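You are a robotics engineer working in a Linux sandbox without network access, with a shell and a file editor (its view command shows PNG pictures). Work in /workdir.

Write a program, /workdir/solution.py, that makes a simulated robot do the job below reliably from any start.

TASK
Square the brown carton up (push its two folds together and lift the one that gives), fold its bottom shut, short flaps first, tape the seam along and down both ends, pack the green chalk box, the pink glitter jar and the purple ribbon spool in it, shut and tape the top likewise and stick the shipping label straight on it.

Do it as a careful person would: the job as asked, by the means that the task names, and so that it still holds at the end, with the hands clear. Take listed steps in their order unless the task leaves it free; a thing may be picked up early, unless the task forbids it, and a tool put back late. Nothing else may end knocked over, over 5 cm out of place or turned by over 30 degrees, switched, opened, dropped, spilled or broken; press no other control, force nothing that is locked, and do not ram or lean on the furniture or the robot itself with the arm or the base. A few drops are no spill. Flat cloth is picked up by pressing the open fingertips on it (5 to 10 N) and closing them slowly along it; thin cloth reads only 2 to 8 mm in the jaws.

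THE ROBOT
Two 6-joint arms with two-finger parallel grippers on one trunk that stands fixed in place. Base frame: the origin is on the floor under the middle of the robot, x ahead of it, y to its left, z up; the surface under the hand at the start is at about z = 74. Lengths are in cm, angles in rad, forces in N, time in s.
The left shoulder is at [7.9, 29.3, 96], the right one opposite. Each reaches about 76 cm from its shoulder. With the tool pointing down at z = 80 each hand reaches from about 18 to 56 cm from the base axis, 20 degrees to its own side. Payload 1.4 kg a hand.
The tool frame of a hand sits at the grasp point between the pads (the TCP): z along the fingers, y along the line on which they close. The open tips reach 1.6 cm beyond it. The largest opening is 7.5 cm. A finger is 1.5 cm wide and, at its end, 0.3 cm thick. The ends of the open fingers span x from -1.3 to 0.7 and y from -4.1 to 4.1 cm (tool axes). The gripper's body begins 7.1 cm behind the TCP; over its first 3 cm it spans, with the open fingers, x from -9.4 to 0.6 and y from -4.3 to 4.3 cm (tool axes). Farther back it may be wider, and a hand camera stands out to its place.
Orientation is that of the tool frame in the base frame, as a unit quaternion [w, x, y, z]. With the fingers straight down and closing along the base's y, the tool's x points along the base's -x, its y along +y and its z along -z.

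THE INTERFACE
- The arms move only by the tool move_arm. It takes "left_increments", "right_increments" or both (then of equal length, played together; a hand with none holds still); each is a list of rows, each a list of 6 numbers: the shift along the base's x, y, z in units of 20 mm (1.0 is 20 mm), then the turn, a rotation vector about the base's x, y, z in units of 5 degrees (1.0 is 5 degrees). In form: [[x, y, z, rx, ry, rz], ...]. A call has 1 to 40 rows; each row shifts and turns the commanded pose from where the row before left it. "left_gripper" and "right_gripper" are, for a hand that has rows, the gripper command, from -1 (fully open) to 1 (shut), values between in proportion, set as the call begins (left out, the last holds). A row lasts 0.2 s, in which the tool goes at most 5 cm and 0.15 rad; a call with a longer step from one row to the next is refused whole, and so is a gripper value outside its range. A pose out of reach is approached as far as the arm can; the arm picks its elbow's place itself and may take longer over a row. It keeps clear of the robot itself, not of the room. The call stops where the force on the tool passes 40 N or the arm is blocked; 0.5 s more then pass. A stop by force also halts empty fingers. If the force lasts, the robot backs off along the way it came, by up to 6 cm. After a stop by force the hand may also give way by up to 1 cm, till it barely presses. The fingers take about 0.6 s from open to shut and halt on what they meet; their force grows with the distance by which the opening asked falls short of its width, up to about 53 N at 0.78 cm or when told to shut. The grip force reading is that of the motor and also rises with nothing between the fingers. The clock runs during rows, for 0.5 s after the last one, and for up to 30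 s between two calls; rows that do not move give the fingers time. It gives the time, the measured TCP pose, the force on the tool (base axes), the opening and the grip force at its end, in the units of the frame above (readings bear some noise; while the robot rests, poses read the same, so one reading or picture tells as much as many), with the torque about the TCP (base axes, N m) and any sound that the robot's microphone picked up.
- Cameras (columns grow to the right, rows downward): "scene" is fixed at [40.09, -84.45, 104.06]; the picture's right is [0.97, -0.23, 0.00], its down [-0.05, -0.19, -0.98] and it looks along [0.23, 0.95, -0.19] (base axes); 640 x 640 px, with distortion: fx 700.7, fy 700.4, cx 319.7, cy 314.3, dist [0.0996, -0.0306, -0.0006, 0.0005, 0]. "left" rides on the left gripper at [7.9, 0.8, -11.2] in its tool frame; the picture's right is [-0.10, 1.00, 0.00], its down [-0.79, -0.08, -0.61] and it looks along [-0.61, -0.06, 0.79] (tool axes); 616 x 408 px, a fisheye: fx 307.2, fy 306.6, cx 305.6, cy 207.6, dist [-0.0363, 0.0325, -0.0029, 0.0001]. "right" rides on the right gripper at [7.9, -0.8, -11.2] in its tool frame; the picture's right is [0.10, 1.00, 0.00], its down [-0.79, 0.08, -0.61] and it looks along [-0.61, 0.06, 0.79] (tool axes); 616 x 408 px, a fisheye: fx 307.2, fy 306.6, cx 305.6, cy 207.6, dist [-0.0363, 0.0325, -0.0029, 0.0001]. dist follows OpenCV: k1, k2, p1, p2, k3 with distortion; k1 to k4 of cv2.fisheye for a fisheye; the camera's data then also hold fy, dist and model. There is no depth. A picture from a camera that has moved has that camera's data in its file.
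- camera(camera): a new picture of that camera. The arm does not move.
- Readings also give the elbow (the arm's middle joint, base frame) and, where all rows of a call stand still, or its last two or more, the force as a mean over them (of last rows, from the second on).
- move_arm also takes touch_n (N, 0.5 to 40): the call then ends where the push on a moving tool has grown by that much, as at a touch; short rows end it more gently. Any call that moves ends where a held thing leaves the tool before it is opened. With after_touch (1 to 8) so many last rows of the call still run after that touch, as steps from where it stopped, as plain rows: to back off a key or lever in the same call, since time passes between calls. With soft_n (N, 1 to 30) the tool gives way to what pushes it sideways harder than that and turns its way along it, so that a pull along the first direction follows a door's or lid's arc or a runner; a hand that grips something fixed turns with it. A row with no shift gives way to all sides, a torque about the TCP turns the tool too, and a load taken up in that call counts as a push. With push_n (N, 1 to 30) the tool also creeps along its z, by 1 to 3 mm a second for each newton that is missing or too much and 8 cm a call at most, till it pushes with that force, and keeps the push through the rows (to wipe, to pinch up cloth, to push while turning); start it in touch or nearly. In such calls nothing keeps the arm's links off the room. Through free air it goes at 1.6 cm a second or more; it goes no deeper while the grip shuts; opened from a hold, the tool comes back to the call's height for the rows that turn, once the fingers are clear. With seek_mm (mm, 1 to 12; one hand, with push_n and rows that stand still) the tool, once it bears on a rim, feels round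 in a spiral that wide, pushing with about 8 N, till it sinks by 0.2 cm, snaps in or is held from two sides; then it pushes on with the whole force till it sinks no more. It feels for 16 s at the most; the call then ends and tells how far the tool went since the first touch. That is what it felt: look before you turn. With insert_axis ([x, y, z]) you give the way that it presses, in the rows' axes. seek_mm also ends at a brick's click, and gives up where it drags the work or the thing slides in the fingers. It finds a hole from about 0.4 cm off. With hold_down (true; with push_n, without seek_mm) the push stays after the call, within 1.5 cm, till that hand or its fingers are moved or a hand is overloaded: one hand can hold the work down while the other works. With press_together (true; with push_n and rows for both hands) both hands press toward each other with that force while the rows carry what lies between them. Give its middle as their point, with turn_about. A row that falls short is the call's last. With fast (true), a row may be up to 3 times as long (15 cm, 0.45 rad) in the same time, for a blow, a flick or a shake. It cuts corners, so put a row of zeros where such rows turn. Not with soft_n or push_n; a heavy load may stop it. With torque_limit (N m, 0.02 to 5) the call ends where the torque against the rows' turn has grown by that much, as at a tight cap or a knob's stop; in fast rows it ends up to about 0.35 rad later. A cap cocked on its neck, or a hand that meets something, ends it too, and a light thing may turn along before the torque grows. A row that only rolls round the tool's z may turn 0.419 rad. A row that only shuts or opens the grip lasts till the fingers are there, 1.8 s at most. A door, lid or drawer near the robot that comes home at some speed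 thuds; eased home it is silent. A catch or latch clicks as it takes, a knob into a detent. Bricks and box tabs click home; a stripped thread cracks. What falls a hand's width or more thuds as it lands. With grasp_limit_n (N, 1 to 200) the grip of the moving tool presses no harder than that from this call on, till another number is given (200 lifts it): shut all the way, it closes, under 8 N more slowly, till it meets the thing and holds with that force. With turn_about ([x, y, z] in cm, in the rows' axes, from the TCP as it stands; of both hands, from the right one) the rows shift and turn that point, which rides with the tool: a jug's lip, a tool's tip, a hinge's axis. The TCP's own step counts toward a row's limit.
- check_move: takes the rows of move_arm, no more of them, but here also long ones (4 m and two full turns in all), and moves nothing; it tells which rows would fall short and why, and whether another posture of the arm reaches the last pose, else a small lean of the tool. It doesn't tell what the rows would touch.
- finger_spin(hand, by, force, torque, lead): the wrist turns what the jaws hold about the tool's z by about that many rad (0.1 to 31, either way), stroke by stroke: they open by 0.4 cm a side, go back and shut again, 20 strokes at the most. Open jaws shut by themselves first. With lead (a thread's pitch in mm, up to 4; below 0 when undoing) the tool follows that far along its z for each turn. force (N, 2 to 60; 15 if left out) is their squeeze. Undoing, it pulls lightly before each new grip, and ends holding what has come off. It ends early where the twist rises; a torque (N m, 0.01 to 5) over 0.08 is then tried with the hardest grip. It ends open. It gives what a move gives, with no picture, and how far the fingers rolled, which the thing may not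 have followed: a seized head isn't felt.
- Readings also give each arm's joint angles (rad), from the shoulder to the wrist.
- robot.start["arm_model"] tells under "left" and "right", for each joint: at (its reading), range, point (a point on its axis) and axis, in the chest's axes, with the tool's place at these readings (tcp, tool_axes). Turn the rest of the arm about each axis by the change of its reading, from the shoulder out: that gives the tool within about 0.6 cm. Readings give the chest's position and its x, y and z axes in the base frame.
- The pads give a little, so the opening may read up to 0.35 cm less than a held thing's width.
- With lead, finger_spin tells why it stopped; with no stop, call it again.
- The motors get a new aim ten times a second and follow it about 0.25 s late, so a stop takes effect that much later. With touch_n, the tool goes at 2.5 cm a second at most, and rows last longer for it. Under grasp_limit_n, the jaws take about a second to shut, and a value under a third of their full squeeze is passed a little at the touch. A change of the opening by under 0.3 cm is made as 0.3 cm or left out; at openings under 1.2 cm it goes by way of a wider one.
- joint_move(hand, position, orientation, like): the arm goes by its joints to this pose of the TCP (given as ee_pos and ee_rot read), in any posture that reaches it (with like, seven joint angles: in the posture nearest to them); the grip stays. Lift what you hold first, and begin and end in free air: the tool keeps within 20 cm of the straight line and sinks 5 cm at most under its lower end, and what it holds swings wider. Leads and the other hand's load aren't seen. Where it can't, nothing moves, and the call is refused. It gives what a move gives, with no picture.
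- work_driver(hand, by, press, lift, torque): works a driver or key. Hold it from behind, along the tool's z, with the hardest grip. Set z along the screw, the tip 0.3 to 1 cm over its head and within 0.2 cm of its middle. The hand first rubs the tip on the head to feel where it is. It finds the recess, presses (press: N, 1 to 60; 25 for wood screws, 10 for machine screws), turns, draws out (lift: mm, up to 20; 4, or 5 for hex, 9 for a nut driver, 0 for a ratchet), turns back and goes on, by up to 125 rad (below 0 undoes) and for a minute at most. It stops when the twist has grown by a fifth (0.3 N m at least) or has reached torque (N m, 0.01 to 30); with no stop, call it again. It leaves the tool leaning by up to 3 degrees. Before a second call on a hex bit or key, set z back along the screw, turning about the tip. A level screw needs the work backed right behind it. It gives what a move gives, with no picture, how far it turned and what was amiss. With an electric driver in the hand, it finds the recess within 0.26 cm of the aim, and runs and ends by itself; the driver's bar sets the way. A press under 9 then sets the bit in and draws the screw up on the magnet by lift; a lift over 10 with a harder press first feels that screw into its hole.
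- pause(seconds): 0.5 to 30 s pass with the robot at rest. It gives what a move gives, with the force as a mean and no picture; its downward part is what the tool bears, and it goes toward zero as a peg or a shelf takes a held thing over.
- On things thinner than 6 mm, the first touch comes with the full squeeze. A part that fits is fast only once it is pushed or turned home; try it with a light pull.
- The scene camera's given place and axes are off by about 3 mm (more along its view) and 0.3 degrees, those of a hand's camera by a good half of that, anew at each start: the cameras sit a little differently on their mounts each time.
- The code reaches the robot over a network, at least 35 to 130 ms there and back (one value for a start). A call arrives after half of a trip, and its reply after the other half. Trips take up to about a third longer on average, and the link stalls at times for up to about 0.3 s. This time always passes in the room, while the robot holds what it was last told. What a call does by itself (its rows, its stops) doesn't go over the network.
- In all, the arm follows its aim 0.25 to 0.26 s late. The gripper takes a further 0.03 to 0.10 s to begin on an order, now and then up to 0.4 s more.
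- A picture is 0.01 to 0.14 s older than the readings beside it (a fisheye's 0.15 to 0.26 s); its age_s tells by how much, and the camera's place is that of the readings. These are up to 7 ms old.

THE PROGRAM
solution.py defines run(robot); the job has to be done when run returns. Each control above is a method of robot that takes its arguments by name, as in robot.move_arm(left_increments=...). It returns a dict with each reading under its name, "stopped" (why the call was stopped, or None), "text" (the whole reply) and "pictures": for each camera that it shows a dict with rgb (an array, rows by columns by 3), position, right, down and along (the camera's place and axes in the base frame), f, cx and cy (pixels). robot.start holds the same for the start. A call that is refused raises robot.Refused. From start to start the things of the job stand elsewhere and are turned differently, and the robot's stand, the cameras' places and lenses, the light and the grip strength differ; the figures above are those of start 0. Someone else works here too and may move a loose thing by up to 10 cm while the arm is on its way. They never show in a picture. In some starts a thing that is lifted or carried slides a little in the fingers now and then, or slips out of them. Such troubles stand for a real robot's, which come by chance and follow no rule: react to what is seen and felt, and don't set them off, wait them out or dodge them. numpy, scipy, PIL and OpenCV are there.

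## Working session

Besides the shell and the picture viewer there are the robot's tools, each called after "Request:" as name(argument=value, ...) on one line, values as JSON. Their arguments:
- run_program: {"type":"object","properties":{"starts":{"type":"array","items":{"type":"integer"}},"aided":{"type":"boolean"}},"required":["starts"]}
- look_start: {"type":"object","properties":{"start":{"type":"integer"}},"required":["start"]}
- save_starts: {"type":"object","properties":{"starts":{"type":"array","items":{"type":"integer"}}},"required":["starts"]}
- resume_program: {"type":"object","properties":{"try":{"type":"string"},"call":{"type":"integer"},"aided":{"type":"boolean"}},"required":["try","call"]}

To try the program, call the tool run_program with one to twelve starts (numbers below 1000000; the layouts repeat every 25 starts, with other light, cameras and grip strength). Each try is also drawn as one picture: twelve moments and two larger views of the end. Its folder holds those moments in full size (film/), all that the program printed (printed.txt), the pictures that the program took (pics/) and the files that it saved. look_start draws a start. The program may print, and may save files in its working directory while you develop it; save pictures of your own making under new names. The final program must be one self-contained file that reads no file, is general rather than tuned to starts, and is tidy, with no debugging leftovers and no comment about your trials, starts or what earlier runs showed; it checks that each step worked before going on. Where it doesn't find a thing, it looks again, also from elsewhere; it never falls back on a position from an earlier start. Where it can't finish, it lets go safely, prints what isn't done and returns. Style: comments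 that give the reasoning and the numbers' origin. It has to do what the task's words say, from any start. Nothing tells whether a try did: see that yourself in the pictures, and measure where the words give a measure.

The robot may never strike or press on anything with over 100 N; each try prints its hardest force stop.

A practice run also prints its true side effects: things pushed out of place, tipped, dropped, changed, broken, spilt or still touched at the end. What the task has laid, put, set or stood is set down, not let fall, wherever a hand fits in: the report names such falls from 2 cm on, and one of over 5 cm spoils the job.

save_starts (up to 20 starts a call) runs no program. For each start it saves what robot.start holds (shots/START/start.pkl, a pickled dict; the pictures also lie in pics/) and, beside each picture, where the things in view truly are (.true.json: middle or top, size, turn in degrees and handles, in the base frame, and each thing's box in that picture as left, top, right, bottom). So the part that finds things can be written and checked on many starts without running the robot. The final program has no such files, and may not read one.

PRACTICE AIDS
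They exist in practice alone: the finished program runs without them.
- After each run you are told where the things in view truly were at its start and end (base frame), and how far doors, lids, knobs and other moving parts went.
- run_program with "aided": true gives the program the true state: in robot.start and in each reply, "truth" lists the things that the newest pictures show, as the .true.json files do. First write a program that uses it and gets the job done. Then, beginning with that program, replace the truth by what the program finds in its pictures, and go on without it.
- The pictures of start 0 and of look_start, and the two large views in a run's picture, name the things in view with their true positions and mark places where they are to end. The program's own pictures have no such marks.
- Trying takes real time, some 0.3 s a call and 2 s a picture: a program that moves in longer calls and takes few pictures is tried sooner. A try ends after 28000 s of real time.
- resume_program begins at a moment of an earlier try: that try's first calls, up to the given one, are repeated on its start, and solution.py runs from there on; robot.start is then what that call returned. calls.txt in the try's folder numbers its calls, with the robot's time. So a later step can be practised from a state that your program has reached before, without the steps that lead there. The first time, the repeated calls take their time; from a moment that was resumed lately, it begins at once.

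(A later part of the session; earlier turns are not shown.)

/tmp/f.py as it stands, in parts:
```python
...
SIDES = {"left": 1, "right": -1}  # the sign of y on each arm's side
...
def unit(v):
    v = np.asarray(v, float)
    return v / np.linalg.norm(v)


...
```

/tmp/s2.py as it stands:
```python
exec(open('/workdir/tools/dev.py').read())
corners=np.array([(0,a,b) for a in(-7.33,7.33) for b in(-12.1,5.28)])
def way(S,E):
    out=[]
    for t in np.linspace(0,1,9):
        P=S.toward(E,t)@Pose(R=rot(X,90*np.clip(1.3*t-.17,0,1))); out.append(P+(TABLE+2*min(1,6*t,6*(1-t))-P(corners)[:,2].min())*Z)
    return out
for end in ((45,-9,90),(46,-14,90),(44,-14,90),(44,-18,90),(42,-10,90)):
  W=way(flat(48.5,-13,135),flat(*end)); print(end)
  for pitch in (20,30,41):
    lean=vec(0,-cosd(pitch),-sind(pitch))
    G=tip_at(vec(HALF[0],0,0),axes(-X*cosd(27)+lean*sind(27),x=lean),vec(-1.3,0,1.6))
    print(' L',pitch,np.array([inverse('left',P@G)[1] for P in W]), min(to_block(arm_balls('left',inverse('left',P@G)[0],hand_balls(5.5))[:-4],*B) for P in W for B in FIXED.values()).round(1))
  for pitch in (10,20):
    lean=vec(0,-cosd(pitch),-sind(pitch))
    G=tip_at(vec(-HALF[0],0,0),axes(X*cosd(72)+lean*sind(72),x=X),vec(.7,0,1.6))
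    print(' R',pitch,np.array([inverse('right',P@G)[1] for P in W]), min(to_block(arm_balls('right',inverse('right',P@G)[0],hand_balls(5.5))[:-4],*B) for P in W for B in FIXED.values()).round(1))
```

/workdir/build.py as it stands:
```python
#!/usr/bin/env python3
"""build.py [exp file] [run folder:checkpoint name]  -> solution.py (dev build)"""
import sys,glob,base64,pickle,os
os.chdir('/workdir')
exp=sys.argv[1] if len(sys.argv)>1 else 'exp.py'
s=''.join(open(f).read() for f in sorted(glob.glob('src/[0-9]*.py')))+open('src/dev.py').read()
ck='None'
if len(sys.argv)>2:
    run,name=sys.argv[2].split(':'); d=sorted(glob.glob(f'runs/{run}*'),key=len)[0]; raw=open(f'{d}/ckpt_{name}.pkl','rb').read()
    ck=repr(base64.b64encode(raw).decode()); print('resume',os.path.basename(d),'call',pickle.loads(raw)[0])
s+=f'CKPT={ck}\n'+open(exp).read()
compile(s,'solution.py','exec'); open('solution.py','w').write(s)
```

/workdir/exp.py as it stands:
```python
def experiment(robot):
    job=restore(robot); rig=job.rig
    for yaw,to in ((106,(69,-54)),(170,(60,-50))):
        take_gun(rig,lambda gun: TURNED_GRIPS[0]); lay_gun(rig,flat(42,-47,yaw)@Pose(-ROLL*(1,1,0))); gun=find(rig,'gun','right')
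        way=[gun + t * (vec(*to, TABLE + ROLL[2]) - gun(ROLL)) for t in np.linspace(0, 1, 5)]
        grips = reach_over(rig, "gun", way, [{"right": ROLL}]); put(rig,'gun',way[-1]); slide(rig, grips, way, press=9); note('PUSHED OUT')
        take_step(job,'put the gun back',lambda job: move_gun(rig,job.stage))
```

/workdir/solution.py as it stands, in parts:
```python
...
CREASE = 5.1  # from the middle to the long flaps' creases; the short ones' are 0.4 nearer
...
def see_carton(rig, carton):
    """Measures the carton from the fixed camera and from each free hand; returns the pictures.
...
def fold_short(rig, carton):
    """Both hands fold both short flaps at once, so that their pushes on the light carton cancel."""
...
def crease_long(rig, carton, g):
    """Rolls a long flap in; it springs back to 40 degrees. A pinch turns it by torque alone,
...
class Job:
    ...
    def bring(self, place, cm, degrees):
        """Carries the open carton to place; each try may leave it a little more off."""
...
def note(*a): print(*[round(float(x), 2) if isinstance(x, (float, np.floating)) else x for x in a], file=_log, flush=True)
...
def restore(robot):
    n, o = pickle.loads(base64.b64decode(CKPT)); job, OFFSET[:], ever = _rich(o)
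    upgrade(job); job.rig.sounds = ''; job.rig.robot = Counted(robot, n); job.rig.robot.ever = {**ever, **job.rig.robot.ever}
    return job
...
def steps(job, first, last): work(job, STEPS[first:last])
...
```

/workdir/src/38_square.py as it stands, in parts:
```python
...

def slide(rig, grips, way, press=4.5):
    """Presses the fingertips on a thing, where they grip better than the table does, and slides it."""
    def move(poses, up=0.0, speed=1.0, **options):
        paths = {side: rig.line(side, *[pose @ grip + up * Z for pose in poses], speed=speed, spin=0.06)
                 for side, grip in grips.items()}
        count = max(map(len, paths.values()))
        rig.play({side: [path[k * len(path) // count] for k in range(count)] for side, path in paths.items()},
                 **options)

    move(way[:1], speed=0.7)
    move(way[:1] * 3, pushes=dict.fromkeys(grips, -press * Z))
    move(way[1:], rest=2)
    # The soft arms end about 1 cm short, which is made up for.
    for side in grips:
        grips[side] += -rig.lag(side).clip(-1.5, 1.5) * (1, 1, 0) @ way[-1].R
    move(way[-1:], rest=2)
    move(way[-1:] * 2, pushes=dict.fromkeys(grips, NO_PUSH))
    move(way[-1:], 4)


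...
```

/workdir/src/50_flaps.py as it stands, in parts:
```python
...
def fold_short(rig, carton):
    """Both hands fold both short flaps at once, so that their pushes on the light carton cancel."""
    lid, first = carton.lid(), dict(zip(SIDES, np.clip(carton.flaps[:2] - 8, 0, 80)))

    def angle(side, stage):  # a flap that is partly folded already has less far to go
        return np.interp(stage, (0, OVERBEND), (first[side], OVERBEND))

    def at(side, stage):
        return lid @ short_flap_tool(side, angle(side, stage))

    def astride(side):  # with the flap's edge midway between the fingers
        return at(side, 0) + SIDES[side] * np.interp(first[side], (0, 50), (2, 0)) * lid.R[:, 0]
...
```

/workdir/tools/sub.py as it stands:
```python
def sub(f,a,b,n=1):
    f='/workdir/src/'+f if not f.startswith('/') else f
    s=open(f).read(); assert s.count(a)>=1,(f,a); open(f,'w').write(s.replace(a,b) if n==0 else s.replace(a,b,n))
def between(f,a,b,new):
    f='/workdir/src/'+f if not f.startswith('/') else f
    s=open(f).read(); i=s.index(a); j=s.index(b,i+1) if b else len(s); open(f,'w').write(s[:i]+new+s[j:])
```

```bash
cd /workdir; grep -v "in box\|   err\|centre off" runs/137_start181/log.txt | cut -c1-200 | head -70
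```

```text
  sees gun [ 64.8 -51.1  35.9] 0.74 2
  hover 429 gun [ 0.2 -0.3 -0.7] 0.71
  hover 435 gun [ 0.2 -1.5 -4. ] 0.65
  sees gun [ 64.9 -51.3  35.7] 0.75 2
  hover 442 gun [ 0.2 -0.2 -0.6] 0.7
  hover 448 gun [-0.1 -0.4 -1.2] 0.64
#449 gun r tip 45.8 -60.7 74.9 lag 0.0 0.1 -0.1 (0 0 0) F (-2 0 2) g 2.17
  sees gun [ 46.9 -35.7 102.9] 0.7 2
  reach over ['right'] 0.17 ['-10.5 6.2 5.3']
  ERR 467 right [-0.002, 0.084, 0.036, 0.162] move
  ERR 468 right [0.015, 0.128, -0.07, -0.435] move
  !! margin 468 right -0.11 [-0.4  1.5  0.2  0.7  1.5 -0.1]
  STOP 469 stopped in row 5 (right hand): the arm was blocked (hand on something outside); the commanded pose is now the measured one
CRASH Halted('stopped in row 5 (right hand): the arm was blocked (hand on something outside); the commanded pose is now the measured one')
TROUBLE stopped in row 5 (right hand): the arm was blocked (hand on something outside); the commanded pose is now the measured one ['slide:move(way[-1:], rest=2)', 'move:rig.play({side: [path[k * len(
```

```bash
cd /workdir; cat > /tmp/e.py <<'EOF'
exec(open('/workdir/tools/sub.py').read())
sub('38_square.py','def slide(rig, grips, way, press=4.5):','def slide(rig, grips, way, push=-4.5 * Z):')
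sub('38_square.py','dict.fromkeys(grips, -press * Z)','dict.fromkeys(grips, push)')
sub('60_tape.py','slide(rig, grips, way, press=9)','slide(rig, grips, way, 4 * unit(way[-1].p - gun.p) - 7 * Z)  # the pull keeps the soft wrist from giving way')
sub('/workdir/exp.py','slide(rig, grips, way, press=9)','slide(rig, grips, way, 5 * unit(way[-1].p - gun.p) - 5 * Z)')
EOF
python3 /tmp/e.py; ./build.py exp.py 136_start181:7
```

```text
resume 136_start181 call 423
```

Request:
resume_program(try="136_start181", call=423, aided=true)

```text
start 181: the program ran to its end; ended at 1123 s after 187 calls; force stops 0; side effects: none; picture: runs/138_start181/film.png
truly, at the start (base frame, cm): brown carton middle [46.2, -15.0, 74.2], turned -60.0 degrees; green chalk box middle [31.3, 0.6, 75.2], turned -85.0 degrees; brown carton inside top [42.4, -17.3, 81.3], turned -60.0 degrees; pink glitter jar middle [44.8, 2.6, 75.8], turned -121.0 degrees; purple ribbon spool middle [38.6, 14.2, 75.4], turned -69.0 degrees; shipping label middle [48.5, 21.2, 81.5], turned -107.0 degrees; brown carton left bottom flap middle [37.6, -16.6, 74.8], turned to 0.0 degrees (shut 90.0, open 0.0); brown carton front bottom flap middle [38.8, -19.4, 74.2], turned to 0.0 degrees (shut 90.0, open 0.0); brown carton left wall middle [44.7, -12.4, 74.8], turned to 2.0 degrees (shut 90.0, open 0.0); label feeder middle [51.7, 20.2, 77.7], turned -107.0 degrees; brown carton back bottom flap middle [45.9, -31.4, 75.1], turned to 0.0 degrees (shut 90.0, open 0.0); brown carton left top flap middle [51.8, -8.2, 74.8], turned to 0.0 degrees (shut 90.0, open 0.0); brown carton right bottom flap middle [47.8, -33.8, 74.4], turned to -0.0 degrees (shut 90.0, open 0.0); brown carton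 front top flap middle [53.7, -10.6, 74.2], turned to 0.0 degrees (shut 90.0, open 0.0); brown carton back wall middle [53.3, -27.1, 75.1], turned to 178.0 degrees (shut 90.0, open 0.0); brown carton right wall middle [54.9, -29.7, 74.4], turned to 2.0 degrees (shut 90.0, open 0.0)
truly, at the end (base frame, cm): brown carton middle [50.9, -7.6, 79.2], turned -42.0 degrees; green chalk box middle [31.5, 20.1, 75.2], turned -140.0 degrees; pink glitter jar middle [41.6, 30.3, 75.8], turned 100.0 degrees; purple ribbon spool middle [31.8, 30.8, 75.4], turned -48.0 degrees; shipping label middle [48.5, 21.2, 81.5], turned -107.0 degrees; blue tape gun middle [49.8, -54.6, 76.9], turned 37.0 degrees; brown carton right top flap middle [53.9, -19.8, 87.5], turned to -0.0 degrees (shut 90.0, open 0.0); brown carton right wall middle [53.8, -19.8, 79.2], turned to 88.9 degrees (shut 90.0, open 0.0); brown carton back top flap middle [41.6, -18.5, 87.9], turned to 0.0 degrees (shut 90.0, open 0.0); brown carton back wall middle [41.6, -18.5, 79.2], turned to 91.1 degrees (shut 90.0, open 0.0); brown carton back bottom flap middle [43.9, -15.9, 74.2], turned to 90.1 degrees (shut 90.0, open 0.0); brown carton front top flap middle [50.9, -7.7, 87.9], turned to 1.2 degrees (shut 90.0, open 0.0)
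truly, parts that move: brown carton left bottom flap turns from 90 (shut) to 0 (open) degrees: 0 at the start, 0 to 89.9 on the way, 89.9 at the end; brown carton front bottom flap turns from 90 (shut) to 0 (open) degrees: 0 at the start, 0 to 90.2 on the way, 90.2 at the end; brown carton left wall turns from 90 (shut) to 0 (open) degrees: 2 at the start, 2 to 88.9 on the way, 88.9 at the end; brown carton back bottom flap turns from 90 (shut) to 0 (open) degrees: 0 at the start, 0 to 90.1 on the way, 90.1 at the end; brown carton left top flap turns from 90 (shut) to 0 (open) degrees: 0 at the start, 0 to 0 on the way, 0 at the end; brown carton right bottom flap turns from 90 (shut) to 0 (open) degrees: -0 at the start, -0 to 89.9 on the way, 89.9 at the end; brown carton front top flap turns from 90 (shut) to 0 (open) degrees: 0 at the start, 0 to 1.2 on the way, 1.2 at the end; brown carton back wall turns from 90 (shut) to 0 (open) degrees: 178 at the start, 91.1 to 178 on the way, 91.1 at the end
```

```bash
cd /workdir; grep -v "in box\|   err\|centre off" runs/138_start181/log.txt | cut -c1-200 | head -70
```

```text
  sees gun [ 64.8 -51.4  34.4] 0.73 2
  hover 429 gun [0.3 0.  0.9] 0.73
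  hover 435 gun [ 0.2 -1.6 -4.4] 0.65
  sees gun [ 64.9 -51.2  35.6] 0.75 2
  hover 442 gun [ 0.1 -0.2 -0.6] 0.7
  hover 448 gun [-0.1 -0.4 -1.1] 0.66
#449 gun r tip 45.8 -60.7 75.1 lag 0.1 0.1 0.1 (0 0 0) F (-2 2 2) g 2.17
  sees gun [ 47.1 -36.  103.7] 0.71 2
  reach over ['right'] 0.15 ['-10.5 6.2 5.3']
  !! margin 470 right -0.0 [-0.4  1.4  0.2  0.7  1.5 -0.1]
  ERR 471 right [-0.005, 0.064, -0.18, 0.092] move
PUSHED OUT
  sees gun None 0.0 2
  sees gun None 0.0 3
  sees gun [ 47.1 -35.8 103.3] 0.75 11
  hover 503 gun [0.2 0.1 1.7] 0.8
  hover 509 gun [-0.3 -0.3 -1.1] 0.86
#510 gun r tip 49.6 -59.1 75.0 lag -0.2 -0.1 0.1 (0 0 0) F (-4 3 1) g 2.17
  sees gun [ 64.2 -50.7  35.9] 0.76 2
CKPT 12 523 984.6
===== 12 END
  sees gun [ 64.3 -50.8  35.7] 0.76 2
  hover 529 gun [ 0.3 -0.1  0.4] 0.71
  hover 535 gun [ 0.3 -1.7 -4.6] 0.63
  sees gun [ 64.3 -50.7  36.3] 0.75 2
  hover 542 gun [ 0.2 -0.1 -0.2] 0.71
  hover 548 gun [-0.1 -0.4 -1.3] 0.66
#549 gun r tip 45.2 -60.4 75.3 lag -0.0 0.1 0.4 (0 0 0) F (-3 3 3) g 2.17
  catch up 551 right True [-1.6  1.3  1.1] [ 2.6  3.2 -1. ]
  catch up 560 right True [ 1.6 -1.2 -1.1] [-2.1 -2.9  2.3]
  sees gun [ 34.2 -39.3 169.4] 0.74 2
  reach over ['right'] 0.66 ['-10.5 6.2 5.3']
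PUSHED OUT
  sees gun [ 49.  -42.8 176.1] 0.69 2
  reach over ['right'] 0.66 ['-10.5 6.2 5.3']
  ERR 580 right [0.0, 0.1, 0.027, 0.172] move
  ERR 581 right [-0.008, 0.054, 0.05, 0.15] move
  ERR 582 right [0.006, 0.053, 0.051, 0.153] move
  sees gun [ 30.  -38.1 176.1] 0.71 2
  hover 590 gun [0.1 0.1 0.8] 0.82
  hover 596 gun [-0.1 -0.1 -0.4] 0.83
#597 gun r tip 53.1 -42.8 74.8 lag -0.0 -0.0 -0.1 (0 0 0) F (-6 0 2) g 2.17
  sees gun [ 64.2 -50.5  35.9] 0.75 2
CKPT 12 610 1122.6
===== 12 END
```

```bash
cd /workdir; cat > exp.py <<'EOF'
def experiment(robot):
    global OVERBEND
    job=restore(robot); rig=job.rig; carton=job.carton
    job.bring(job.works[0],1.8,4)
    OVERBEND=106; fold_short(rig,carton); OVERBEND=138
    see_carton(rig,carton); carton.flaps[:2]=90
    job.bring(job.works[0],1.8,4); carton.flaps[:2]=90
    crease_long(rig,carton,-1); see_carton(rig,carton); note('AFTER CREASE')
    steps(job,4,5)
EOF
./build.py exp.py 134_start212:4; cp solution.py /tmp/s1.py
cat > exp.py <<'EOF'
def experiment(robot):
    job=restore(robot); rig=job.rig; carton=job.carton
    for k in range(3):
        job.bring(job.works[carton.sealed],1.8,4); fold_short(rig,carton); see_carton(rig,carton)
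    steps(job,8,9)
EOF
./build.py exp.py 134_start222:8; cp solution.py /tmp/s2.py; cp /tmp/s1.py solution.py
```

```text
resume 134_start212 call 199
resume 134_start222 call 550
```

Request:
resume_program(try="134_start212", call=199, aided=true)

```text
start 212: the program ran to its end; ended at 664 s after 123 calls; force stops 0; side effects: none; picture: runs/139_start212/film.png
truly, at the start (base frame, cm): brown carton middle [51.9, -13.6, 74.2], turned -72.0 degrees; green chalk box middle [41.7, 4.7, 75.2], turned 95.0 degrees; brown carton inside top [47.7, -14.9, 81.3], turned -72.0 degrees; pink glitter jar middle [57.4, 10.4, 75.8], turned 72.0 degrees; purple ribbon spool middle [50.0, 10.2, 75.4], turned -180.0 degrees; shipping label middle [65.9, 15.2, 81.5], turned -79.0 degrees; brown carton left bottom flap middle [43.2, -13.3, 74.8], turned to 0.0 degrees (shut 90.0, open 0.0); brown carton front bottom flap middle [43.7, -16.2, 74.2], turned to 0.0 degrees (shut 90.0, open 0.0); brown carton left wall middle [51.0, -10.7, 74.8], turned to 2.0 degrees (shut 90.0, open 0.0); brown carton back bottom flap middle [48.1, -29.5, 75.1], turned to 0.0 degrees (shut 90.0, open 0.0); brown carton right bottom flap middle [49.4, -32.3, 74.4], turned to -0.0 degrees (shut 90.0, open 0.0); brown carton back wall middle [56.3, -26.8, 75.1], turned to 178.0 degrees (shut 90.0, open 0.0); brown carton left top flap middle [58.8, -8.1, 74.8], turned to 0.0 degrees (shut 90.0, open 0.0); brown carton right wall middle [57.2, -29.7, 74.4], turned to 2.0 degrees (shut 90.0, open 0.0); brown carton front top flap middle [60.1, -10.9, 74.2], turned to 0.0 degrees (shut 90.0, open 0.0); label feeder middle [69.2, 15.9, 77.7], turned -79.0 degrees
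truly, at the end (base frame, cm): brown carton middle [43.0, -20.2, 86.1], turned -44.0 degrees; green chalk box middle [38.6, 31.7, 75.2], turned 61.0 degrees; brown carton inside top [47.9, -15.0, 90.6], turned -44.0 degrees; pink glitter jar middle [48.4, 37.7, 75.8], turned 92.0 degrees; purple ribbon spool middle [46.3, 27.8, 75.4], turned -160.0 degrees; brown carton front bottom flap middle [44.6, -18.5, 93.9], turned to 41.1 degrees (shut 90.0, open 0.0); brown carton left bottom flap middle [43.1, -10.4, 91.1], turned to 85.9 degrees (shut 90.0, open 0.0); brown carton left wall middle [40.6, -7.9, 86.1], turned to 89.8 degrees (shut 90.0, open 0.0); brown carton right bottom flap middle [52.7, -19.5, 91.1], turned to 85.7 degrees (shut 90.0, open 0.0); brown carton back bottom flap middle [51.6, -11.2, 94.2], turned to 32.6 degrees (shut 90.0, open 0.0); brown carton left top flap middle [40.6, -8.0, 77.9], turned to 1.2 degrees (shut 90.0, open 0.0); brown carton right wall middle [55.3, -22.0, 86.1], turned to 89.8 degrees (shut 90.0, open 0.0); brown carton back wall middle [52.9, -9.8, 86.1], turned to 90.2 degrees (shut 90.0, open 0.0); brown carton front top flap middle [43.0, -20.1, 77.5], turned to 0.1 degrees (shut 90.0, open 0.0); brown carton right top flap middle [55.3, -22.0, 77.9], turned to -0.0 degrees (shut 90.0, open 0.0)
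truly, parts that move: brown carton left bottom flap turns from 90 (shut) to 0 (open) degrees: 0 at the start, 0 to 139.8 on the way, 85.9 at the end; brown carton front bottom flap turns from 90 (shut) to 0 (open) degrees: 0 at the start, -1.6 to 76.1 on the way, 41.1 at the end; brown carton left wall turns from 90 (shut) to 0 (open) degrees: 2 at the start, 2 to 135 on the way, 89.8 at the end; brown carton back bottom flap turns from 90 (shut) to 0 (open) degrees: 0 at the start, -21.2 to 75 on the way, 32.6 at the end; brown carton right bottom flap turns from 90 (shut) to 0 (open) degrees: -0 at the start, -0 to 130.8 on the way, 85.7 at the end; brown carton back wall turns from 90 (shut) to 0 (open) degrees: 178 at the start, 45 to 178 on the way, 90.2 at the end; brown carton left top flap turns from 90 (shut) to 0 (open) degrees: 0 at the start, 0 to 1.2 on the way, 1.2 at the end; brown carton right wall turns from 90 (shut) to 0 (open) degrees: 2 at the start, 2 to 135 on the way, 89.8 at the end
The carton is packed, taped and labelled.
```

```bash
cd /workdir; grep -v "confirm\| [0-9][0-9]\? behind" runs/139_start212/log.txt | cut -c1-230 | head -70; cp /tmp/s2.py solution.py
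```

```text
#204 astride l tip 38.3 -6.0 97.9 lag -0.2 -0.1 0.1 (0 0 0) F (0 0 2) g 5.96
#204 astride r tip 53.5 -20.5 96.2 lag -0.0 0.1 -0.2 (0 0 0) F (7 0 2) g 6.02
  #213 105 behind ['0.4 -0.8', '0.6 -0.2'] X ['0.0 0.1', '0.2 -1.1']  l(112 r5.0 y-0.0) r(104 r4.8 y0.3) box 46.0 -13.7 86.1 yaw 135 z (0 0 -10) wall 88.4 B 131,106,-2,-3 T 0,0,-,1
  #214 106 behind ['0.5 -1.0', '0.6 -0.1'] X ['0.0 -1.1', '0.4 -1.2']  l(115 r5.0 y-0.0) r(105 r4.8 y0.3) box 46.0 -13.7 86.1 yaw 136 z (0 0 -10) wall 88.3 B 133,107,-2,-3 T 0,0,-,1
  #222 SEE 45.6 -13.1 137.1 S sh 1 (90 90 0 0) q 0.94 | err -0.0 0.3 0.0 0 wall 87.3 B 80,64,-2,-3 T 0,-,1,1
  #235 SEE 47.4 -13.6 136.2 S sh 1 (90 90 0 0) q 0.95 | err 0.0 0.2 0.0 0 wall 87.2 B 80,64,0,-3 T 0,-,1,1
#240 shut l tip 47.1 -3.4 96.0 lag -0.0 0.0 -0.2 (0 1 0) F (-3 2 0) g 0.25
  #243  box 54.7 -5.6 82.1 yaw 137 z (7 7 -1) wall 92.5 B 79,63,0,-8 T 1,0,4,0
  #251 SEE 53.6 -4.0 126.9 L sh 1 (60 60 0 -5) q 0.96 | err -0.0 0.3 0.0 -0 wall 88.9 B 79,63,1,-6 T 1,-,1,0
AFTER CREASE
  stand 20 90 left [135, 1]
#256 shut l tip 48.4 -9.4 90.0 lag 0.0 -0.0 -0.3 (1 0 0) F (-1 2 -3) g 0.25
  #266 SEE 46.8 -13.5 134.7 S sh 0 (60 60 0 -5) q 0.96 | err -0.0 0.2 0.0 2 wall 87.3 B 79,63,1,-4 T 1,-,1,1
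#272 astride l tip 44.2 -10.5 95.7 lag 0.2 0.1 -0.1 (0 0 0) F (-4 5 -1) g 5.96
#272 astride r tip 49.8 -16.4 94.2 lag -0.1 0.0 -0.2 (0 0 0) F (3 0 0) g 5.96
  #281 105 behind ['0.1 0.4', '-0.1 0.3'] X ['0.0 0.2', '0.0 -2.2']  l(111 r5.4 y-0.4) r(113 r5.6 y0.3) box 46.7 -14.1 86.1 yaw 138 z (0 0 -10) wall 87.2 B 124,113,-1,-4 T 1,0,-,1
  #282 138 behind ['0.3 0.9', '-0.2 0.5'] X ['0.0 1.2', '0.0 -1.6']  l(126 r5.3 y-0.3) r(131 r5.6 y0.3) box 46.7 -14.0 86.1 yaw 138 z (0 0 -10) wall 87.2 B 140,130,-1,-4 T 1,0,1,-
  #290 SEE 46.8 -13.8 136.9 S sh 0 (90 90 0 -5) q 0.94 | err -0.1 0.2 0.0 2 wall 87.2 B 84,78,-1,-4 T 1,-,1,1
#295 shut l tip 46.6 -3.3 96.0 lag 0.0 -0.0 -0.2 (0 0 0) F (-2 2 0) g 0.25
  #298  box 47.2 -14.2 86.3 yaw 138 z (0 0 -10) wall 92.6 B 89,88,-1,75 T 1,-,2,1
  #306 SEE 47.2 -14.0 136.5 S sh -4 (90 90 0 40) q 0.95 | err -0.0 0.3 0.0 1 wall 92.5 B 88,83,-1,40 T 1,0,2,1
#311 shut l tip 37.1 -14.4 96.0 lag -0.1 0.0 -0.2 (0 0 0) F (-2 3 0) g 0.25
  #314  box 47.4 -14.4 86.2 yaw 136 z (0 0 -10) wall 90.2 B 89,89,76,33 T 1,0,0,1
  #322 SEE 47.8 -14.2 136.8 S sh -1 (90 90 40 35) q 0.95 | err -0.0 0.3 0.0 -1 wall 89.8 B 86,86,41,33 T 1,0,0,-
CKPT 5 322 663.5
===== 5 tape its bottom
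```

Request:
resume_program(try="134_start222", call=550, aided=true)

```text
start 222: the program ran to its end; ended at 1211 s after 54 calls; force stops 0; side effects: prize carton back top is still touched; picture: runs/140_start222/film.png
truly, at the start (base frame, cm): brown carton middle [51.5, -22.5, 74.2], turned -109.0 degrees; green chalk box middle [35.0, 1.4, 75.2], turned 178.0 degrees; brown carton inside top [47.3, -21.1, 81.3], turned -109.0 degrees; pink glitter jar middle [45.3, 5.6, 75.8], turned 76.0 degrees; purple ribbon spool middle [49.6, -4.6, 75.4], turned -148.0 degrees; shipping label middle [62.6, 4.2, 81.5], turned -73.0 degrees; brown carton back bottom flap middle [38.8, -33.0, 75.1], turned to 0.0 degrees (shut 90.0, open 0.0); brown carton front bottom flap middle [43.3, -19.7, 74.2], turned to 0.0 degrees (shut 90.0, open 0.0); brown carton left bottom flap middle [44.6, -17.0, 74.8], turned to 0.0 degrees (shut 90.0, open 0.0); brown carton right bottom flap middle [38.2, -36.0, 74.4], turned to -0.0 degrees (shut 90.0, open 0.0); brown carton back wall middle [47.0, -35.8, 75.1], turned to 178.0 degrees (shut 90.0, open 0.0); brown carton left wall middle [52.5, -19.6, 74.8], turned to 2.0 degrees (shut 90.0, open 0.0); brown carton right wall middle [46.1, -38.6, 74.4], turned to 2.0 degrees (shut 90.0, open 0.0); brown carton back top flap middle [55.2, -38.5, 75.1], turned to 0.0 degrees (shut 90.0, open 0.0); brown carton front top flap middle [59.7, -25.3, 74.2], turned to 0.0 degrees (shut 90.0, open 0.0); brown carton left top flap middle [60.3, -22.3, 74.8], turned to 0.0 degrees (shut 90.0, open 0.0)
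truly, at the end (base frame, cm): brown carton middle [54.7, -12.2, 79.2], turned -42.0 degrees; green chalk box middle [53.7, -21.2, 75.9], turned -41.0 degrees; shipping label middle [62.6, 4.2, 81.5], turned -73.0 degrees; brown carton right top flap middle [54.8, -22.1, 84.3], turned to 83.8 degrees (shut 90.0, open 0.0); brown carton left top flap middle [45.1, -13.1, 84.1], turned to 87.7 degrees (shut 90.0, open 0.0); brown carton front top flap middle [54.6, -12.2, 87.9], turned to 0.9 degrees (shut 90.0, open 0.0); brown carton back top flap middle [45.1, -23.1, 87.9], turned to -2.1 degrees (shut 90.0, open 0.0); brown carton right wall middle [57.5, -24.5, 79.2], turned to 89.0 degrees (shut 90.0, open 0.0); brown carton back wall middle [45.2, -23.0, 79.2], turned to 91.0 degrees (shut 90.0, open 0.0); brown carton left wall middle [42.4, -10.7, 79.2], turned to 89.0 degrees (shut 90.0, open 0.0); brown carton back bottom flap middle [47.6, -20.3, 74.2], turned to 90.0 degrees (shut 90.0, open 0.0); label feeder middle [65.8, 5.2, 77.7], turned -73.0 degrees; leaflet middle [78.7, -33.8, 87.3], turned -90.0 degrees; blue tape gun middle [47.2, -64.5, 76.9], turned 23.0 degrees
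truly, parts that move: brown carton back bottom flap turns from 90 (shut) to 0 (open) degrees: 0 at the start, -23 to 90.3 on the way, 90 at the end; brown carton front bottom flap turns from 90 (shut) to 0 (open) degrees: 0 at the start, -1.8 to 90.3 on the way, 90 at the end; brown carton left bottom flap turns from 90 (shut) to 0 (open) degrees: 0 at the start, 0 to 145.9 on the way, 89.7 at the end; brown carton right bottom flap turns from 90 (shut) to 0 (open) degrees: -0 at the start, -0 to 144.1 on the way, 89.7 at the end; brown carton back wall turns from 90 (shut) to 0 (open) degrees: 178 at the start, 45 to 178 on the way, 91 at the end; brown carton left wall turns from 90 (shut) to 0 (open) degrees: 2 at the start, 2 to 135 on the way, 89 at the end; brown carton right wall turns from 90 (shut) to 0 (open) degrees: 2 at the start, 2 to 135 on the way, 89 at the end; brown carton back top flap turns from 90 (shut) to 0 (open) degrees: 0 at the start, -2.1 to 1.3 on the way, -2.1 at the end
```

```bash
cd /workdir; grep -v "confirm\| \(17\|26\|35\|45\|58\) behind" runs/140_start222/log.txt | cut -c1-230 | head -70
```

```text
  #563 SEE 44.2 -10.9 102.4 S sh -3 (0 0 -5 0) q 0.94 | err 0.0 0.1 -0.0 -0 wall 89.0 B 90,90,-,90 T 0,0,1,0
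  #576 SEE 49.8 -16.6 135.7 S sh -0 (0 5 0 5) q 0.94 | err 0.3 0.4 -0.0 0 wall 89.0 B 90,-,90,90 T 0,0,1,1
#581 astride l tip 41.9 -9.3 91.0 lag -0.2 0.2 0.1 (0 0 0) F (1 -1 1) g 6.15
#581 astride r tip 57.5 -23.9 89.9 lag -0.0 0.1 0.4 (0 0 0) F (-1 -1 1) g 5.96
  #583 9 behind ['-0.2 0.1', '0.3 -0.3'] X ['0.0 0.2', '0.0 -0.4']  l(6 r5.6 y0.1) r(11 r5.1 y0.3) box 49.4 -16.7 79.2 yaw 136 z (0 0 10) wall 89.0 B 90,90,90,90 T 8,9,1,1
  #589 75 behind ['0.2 0.6', '0.1 -0.1'] X ['0.0 1.8', '0.0 -0.0']  l(66 r5.3 y0.2) r(74 r5.3 y0.4) box 49.4 -16.8 79.2 yaw 137 z (0 0 10) wall 89.0 B 90,90,90,90 T 72,75,1,-1
  #590 105 behind ['0.7 -1.5', '0.2 -0.1'] X ['0.2 0.3', '0.0 -0.1']  l(120 r4.9 y-0.1) r(104 r5.2 y0.5) box 49.5 -16.8 79.2 yaw 137 z (0 0 10) wall 89.0 B 90,90,90,90 T 136,106,1,-2
  #591 138 behind ['0.4 0.3', '0.1 0.1'] X ['0.1 0.6', '0.0 -0.1']  l(133 r5.0 y-0.1) r(135 r5.3 y0.5) box 49.5 -16.8 79.2 yaw 137 z (0 0 10) wall 89.0 B 90,90,90,90 T 146,139,1,-2
  #599 SEE 49.5 -16.6 136.5 S sh -2 (90 90 0 5) q 0.94 | err -0.0 0.3 -0.1 1 wall 89.0 B -,-,-,90 T 88,84,1,-1
#604 astride l tip 47.9 -14.1 87.6 lag 0.3 -0.5 1.4 (-1 -1 0) F (-1 0 5) g 6.01
#604 astride r tip 51.8 -18.7 85.7 lag -0.1 0.0 0.2 (0 0 0) F (-1 -1 2) g 5.96
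CRASH Trouble('a finger has landed on a flap')
TROUBLE a finger has landed on a flap ['fold_short:raise Trouble("a finger has landed on a ']
```

```bash
cd /workdir; cat > /tmp/e.py <<'EOF'
exec(open('/workdir/tools/sub.py').read())
sub('50_flaps.py','''    lid, first = carton.lid(), dict(zip(SIDES, np.clip(carton.flaps[:2] - 8, 0, 80)))
''','''    # Begun any farther in than at 50 degrees, the left hand would come down on a long flap.
    lid, first = carton.lid(), dict(zip(SIDES, np.clip(carton.flaps[:2] - 8, 0, 50)))
''')
EOF
python3 /tmp/e.py; ./build.py exp.py 134_start222:8
```

```text
resume 134_start222 call 550
```

Request:
resume_program(try="134_start222", call=550, aided=true)

```text
start 222: the program ran to its end; ended at 1409 s after 157 calls; force stops 0; side effects: none; picture: runs/141_start222/film.png
truly, at the start (base frame, cm): brown carton middle [51.5, -22.5, 74.2], turned -109.0 degrees; green chalk box middle [35.0, 1.4, 75.2], turned 178.0 degrees; brown carton inside top [47.3, -21.1, 81.3], turned -109.0 degrees; pink glitter jar middle [45.3, 5.6, 75.8], turned 76.0 degrees; purple ribbon spool middle [49.6, -4.6, 75.4], turned -148.0 degrees; shipping label middle [62.6, 4.2, 81.5], turned -73.0 degrees; brown carton back bottom flap middle [38.8, -33.0, 75.1], turned to 0.0 degrees (shut 90.0, open 0.0); brown carton front bottom flap middle [43.3, -19.7, 74.2], turned to 0.0 degrees (shut 90.0, open 0.0); brown carton left bottom flap middle [44.6, -17.0, 74.8], turned to 0.0 degrees (shut 90.0, open 0.0); brown carton right bottom flap middle [38.2, -36.0, 74.4], turned to -0.0 degrees (shut 90.0, open 0.0); brown carton back wall middle [47.0, -35.8, 75.1], turned to 178.0 degrees (shut 90.0, open 0.0); brown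 carton left wall middle [52.5, -19.6, 74.8], turned to 2.0 degrees (shut 90.0, open 0.0); brown carton right wall middle [46.1, -38.6, 74.4], turned to 2.0 degrees (shut 90.0, open 0.0); brown carton back top flap middle [55.2, -38.5, 75.1], turned to 0.0 degrees (shut 90.0, open 0.0); brown carton front top flap middle [59.7, -25.3, 74.2], turned to 0.0 degrees (shut 90.0, open 0.0); brown carton left top flap middle [60.3, -22.3, 74.8], turned to 0.0 degrees (shut 90.0, open 0.0)
truly, at the end (base frame, cm): brown carton middle [56.0, -12.2, 79.3], turned -45.0 degrees; shipping label middle [62.6, 4.2, 81.5], turned -73.0 degrees; brown carton left top flap middle [46.3, -12.6, 84.1], turned to 87.2 degrees (shut 90.0, open 0.0); brown carton back top flap middle [47.6, -20.9, 87.0], turned to 40.4 degrees (shut 90.0, open 0.0); brown carton left wall middle [43.7, -10.1, 79.2], turned to 89.0 degrees (shut 90.0, open 0.0); brown carton back wall middle [45.9, -22.5, 79.2], turned to 91.0 degrees (shut 90.0, open 0.0); brown carton right top flap middle [55.6, -22.1, 84.1], turned to 86.7 degrees (shut 90.0, open 0.0); brown carton front top flap middle [54.3, -13.9, 87.0], turned to 41.5 degrees (shut 90.0, open 0.0); brown carton right wall middle [58.1, -24.5, 79.2], turned to 89.0 degrees (shut 90.0, open 0.0); brown carton back bottom flap middle [48.5, -20.0, 74.2], turned to 89.9 degrees (shut 90.0, open 0.0); label feeder middle [65.8, 5.2, 77.7], turned -73.0 degrees; blue tape gun middle [47.2, -64.5, 76.9], turned 23.0 degrees; leaflet middle [78.7, -33.8, 87.3], turned -90.0 degrees
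truly, parts that move: brown carton back bottom flap turns from 90 (shut) to 0 (open) degrees: 0 at the start, 0 to 90 on the way, 89.9 at the end; brown carton front bottom flap turns from 90 (shut) to 0 (open) degrees: 0 at the start, 0 to 90.2 on the way, 90 at the end; brown carton left bottom flap turns from 90 (shut) to 0 (open) degrees: 0 at the start, 0 to 89.8 on the way, 89.7 at the end; brown carton right bottom flap turns from 90 (shut) to 0 (open) degrees: -0 at the start, -0 to 89.8 on the way, 89.7 at the end; brown carton back wall turns from 90 (shut) to 0 (open) degrees: 178 at the start, 91 to 178 on the way, 91 at the end; brown carton left wall turns from 90 (shut) to 0 (open) degrees: 2 at the start, 2 to 89 on the way, 89 at the end; brown carton right wall turns from 90 (shut) to 0 (open) degrees: 2 at the start, 2 to 89 on the way, 89 at the end; brown carton back top flap turns from 90 (shut) to 0 (open) degrees: 0 at the start, -1.7 to 74.4 on the way, 40.4 at the end
The carton is packed, taped and labelled.
```

```bash
cd /workdir; grep -v "confirm\| \(17\|26\|35\|45\|58\) behind" runs/141_start222/log.txt | cut -c1-230 | head -70
```

```text
  #563 SEE 44.1 -10.9 102.7 S sh -3 (0 0 0 0) q 0.94 | err 0.0 0.1 -0.0 -0 wall 89.0 B 90,90,-,90 T 0,0,1,0
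  #576 SEE 49.7 -16.6 136.3 S sh -0 (0 5 0 5) q 0.94 | err 0.2 0.4 -0.0 0 wall 89.0 B 90,-,90,90 T 0,0,1,1
#582 astride l tip 42.0 -9.7 91.1 lag 0.1 -0.1 0.1 (0 0 0) F (-2 0 2) g 6.15
#582 astride r tip 57.4 -23.9 89.7 lag -0.0 -0.1 0.1 (0 0 0) F (6 0 2) g 5.96
  #584 9 behind ['-0.1 -0.1', '0.2 -0.3'] X ['0.0 -0.1', '0.0 -0.3']  l(8 r5.5 y0.0) r(10 r5.2 y0.4) box 49.2 -16.8 79.3 yaw 136 z (0 0 10) wall 89.0 B 90,90,90,90 T 9,9,1,1
  #590 75 behind ['-0.1 0.6', '0.1 0.2'] X ['0.0 0.9', '0.0 -0.1']  l(67 r5.5 y0.0) r(70 r5.3 y0.3) box 49.3 -17.0 79.2 yaw 138 z (0 0 10) wall 89.0 B 90,90,90,90 T 72,71,1,-1
  #591 105 behind ['0.2 -0.9', '0.3 -0.2'] X ['0.0 -0.1', '0.0 -0.3']  l(112 r5.2 y-0.1) r(104 r5.1 y0.5) box 49.3 -17.0 79.2 yaw 138 z (0 0 10) wall 89.0 B 90,90,90,90 T 126,107,1,-2
  #592 138 behind ['0.3 0.4', '0.1 -0.1'] X ['0.0 0.3', '0.0 -0.4']  l(132 r5.1 y-0.2) r(137 r5.3 y0.5) box 49.3 -17.0 79.2 yaw 138 z (0 0 10) wall 89.0 B 90,90,90,90 T 145,141,1,-2
  #600 SEE 49.4 -16.8 137.4 S sh -1 (90 90 0 5) q 0.93 | err 0.0 0.3 -0.1 1 wall 89.0 B -,-,-,90 T 87,85,1,-2
#604 astride l tip 46.0 -14.0 89.3 lag -0.3 0.1 0.2 (0 0 0) F (0 0 2) g 6.02
#604 astride r tip 52.6 -19.8 88.0 lag -0.1 -0.1 0.2 (0 0 0) F (1 0 2) g 5.96
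  #606 9 behind ['0.6 -0.1', '-0.4 -0.3'] X ['0.1 -0.1', '0.0 -0.4']  l(54 r4.8 y-0.0) r(58 r5.7 y0.5) box 49.2 -17.0 79.2 yaw 138 z (0 0 10) wall 89.0 B -,-,-,90 T 87,85,1,-2
  #612 75 behind ['0.4 -0.0', '-0.1 -0.2'] X ['0.3 -0.2', '0.0 -2.9']  l(95 r5.0 y0.3) r(98 r5.5 y0.4) box 50.2 -18.2 79.2 yaw 144 z (0 0 10) wall 89.0 B -,-,-,90 T 114,98,1,0
  #613 105 behind ['0.3 0.8', '0.0 0.1'] X ['0.0 0.8', '0.0 -2.7']  l(106 r5.2 y0.1) r(113 r5.4 y0.3) box 50.2 -18.2 79.2 yaw 144 z (0 0 10) wall 89.0 B -,-,-,90 T 127,110,1,0
  #614 138 behind ['0.6 1.5', '-0.0 0.5'] X ['0.1 2.6', '0.0 -2.2']  l(118 r5.1 y0.2) r(131 r5.5 y0.2) box 50.2 -18.2 79.2 yaw 144 z (0 0 10) wall 89.0 B -,-,-,90 T 143,125,1,0
  ERR 615 left [-0.004, 0.064, 0.024, 0.126] fold_short
  #615 138 behind ['0.6 1.6', '-0.0 0.4'] X ['0.3 4.0', '0.0 -1.7']  l(117 r5.1 y0.2) r(132 r5.5 y0.2) box 50.2 -18.2 79.2 yaw 144 z (0 0 10) wall 89.0 B -,-,-,90 T 144,125,1,0
  ERR 616 left [-0.003, 0.075, 0.033, 0.159] fold_short
  #616 138 behind ['0.7 1.6', '-0.0 0.4'] X ['0.5 4.0', '0.0 -1.2']  l(117 r5.1 y0.2) r(132 r5.5 y0.2) box 50.2 -18.2 79.2 yaw 144 z (0 0 10) wall 89.0 B -,-,-,90 T 144,125,1,0
  #624 SEE 50.4 -17.8 143.5 S sh -2 (90 90 0 5) q 0.93 | err -0.0 0.4 -0.1 1 wall 89.0 B -,-,-,90 T 87,85,1,0
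  #637 SEE 50.3 -16.7 136.1 S sh 0 (90 90 0 5) q 0.92 | err 0.2 0.4 -0.1 0 wall 89.0 B -,90,90,90 T 87,85,1,1
#642 astride l tip 47.1 -13.9 89.2 lag -0.2 0.0 0.1 (0 0 0) F (2 -2 2) g 6.02
#642 astride r tip 53.4 -19.7 87.9 lag -0.1 0.0 0.2 (0 0 0) F (1 0 1) g 5.96
  #644 9 behind ['0.4 -0.2', '-0.4 -0.5'] X ['0.0 -0.2', '0.0 -0.6']  l(55 r5.0 y0.2) r(59 r5.7 y0.6) box 49.9 -16.9 79.2 yaw 136 z (0 0 10) wall 89.0 B -,90,90,90 T 87,85,1,1
  #650 75 behind ['0.3 0.1', '0.0 0.2'] X ['0.0 0.1', '0.0 -1.7']  l(94 r5.0 y0.3) r(94 r5.4 y0.2) box 51.1 -18.2 79.2 yaw 143 z (0 0 10) wall 88.9 B -,90,90,90 T 113,94,1,0
  #651 105 behind ['0.3 0.7', '-0.0 0.1'] X ['0.0 1.0', '0.0 -1.5']  l(107 r5.2 y0.1) r(114 r5.5 y0.2) box 51.1 -18.2 79.2 yaw 143 z (0 0 10) wall 88.9 B -,90,90,90 T 128,110,1,0
  #652 138 behind ['0.6 1.6', '-0.1 0.5'] X ['0.1 2.9', '0.0 -0.9']  l(118 r5.1 y0.2) r(131 r5.5 y0.1) box 51.1 -18.2 79.2 yaw 143 z (0 0 10) wall 88.9 B -,90,90,90 T 144,124,1,0
  ERR 653 left [-0.006, 0.063, 0.032, 0.129] fold_short
  #653 138 behind ['0.7 1.6', '-0.0 0.5'] X ['0.3 4.0', '0.0 -0.3']  l(117 r5.1 y0.2) r(131 r5.5 y0.1) box 51.1 -18.2 79.2 yaw 143 z (0 0 10) wall 88.9 B -,90,90,90 T 144,124,1,0
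  ERR 654 left [-0.006, 0.069, 0.046, 0.15] fold_short
  #654 138 behind ['0.7 1.7', '0.0 0.3'] X ['0.5 4.0', '0.0 0.0']  l(116 r5.1 y0.2) r(133 r5.4 y0.2) box 51.1 -18.2 79.2 yaw 143 z (0 0 10) wall 88.9 B -,90,90,90 T 144,126,1,0
  #662 SEE 51.1 -17.8 142.3 S sh -2 (90 90 0 5) q 0.93 | err 0.0 0.4 -0.1 0 wall 88.9 B -,-,-,90 T 87,85,1,0
  #675 SEE 50.4 -16.7 135.7 S sh -0 (90 90 0 5) q 0.92 | err 0.2 0.4 -0.1 0 wall 88.9 B -,90,90,90 T 87,85,1,1
#680 shut l tip 49.5 -6.6 89.4 lag -0.2 0.1 0.0 (0 0 0) F (-4 3 1) g 0.27
  #683  box 50.0 -16.8 79.2 yaw 136 z (0 0 10) wall 88.9 B -,90,90,90 T 89,88,76,1
  #691 SEE 50.3 -16.7 134.7 S sh -1 (90 90 0 45) q 0.94 | err 0.1 0.4 -0.1 1 wall 88.9 B -,-,-,90 T 87,85,42,1
#696 shut l tip 40.0 -16.5 89.3 lag -0.1 0.0 -0.1 (1 0 0) F (-3 3 0) g 0.27
  #699  box 50.1 -16.7 79.2 yaw 135 z (0 0 10) wall 89.0 B -,-,-,90 T 88,89,42,74
  #707 SEE 50.6 -16.7 134.6 S sh 1 (90 90 40 45) q 0.94 | err 0.3 0.3 -0.1 0 wall 89.0 B -,-,-,90 T 87,87,42,40
CKPT 9 707 1408.6
===== 9 tape its top
```

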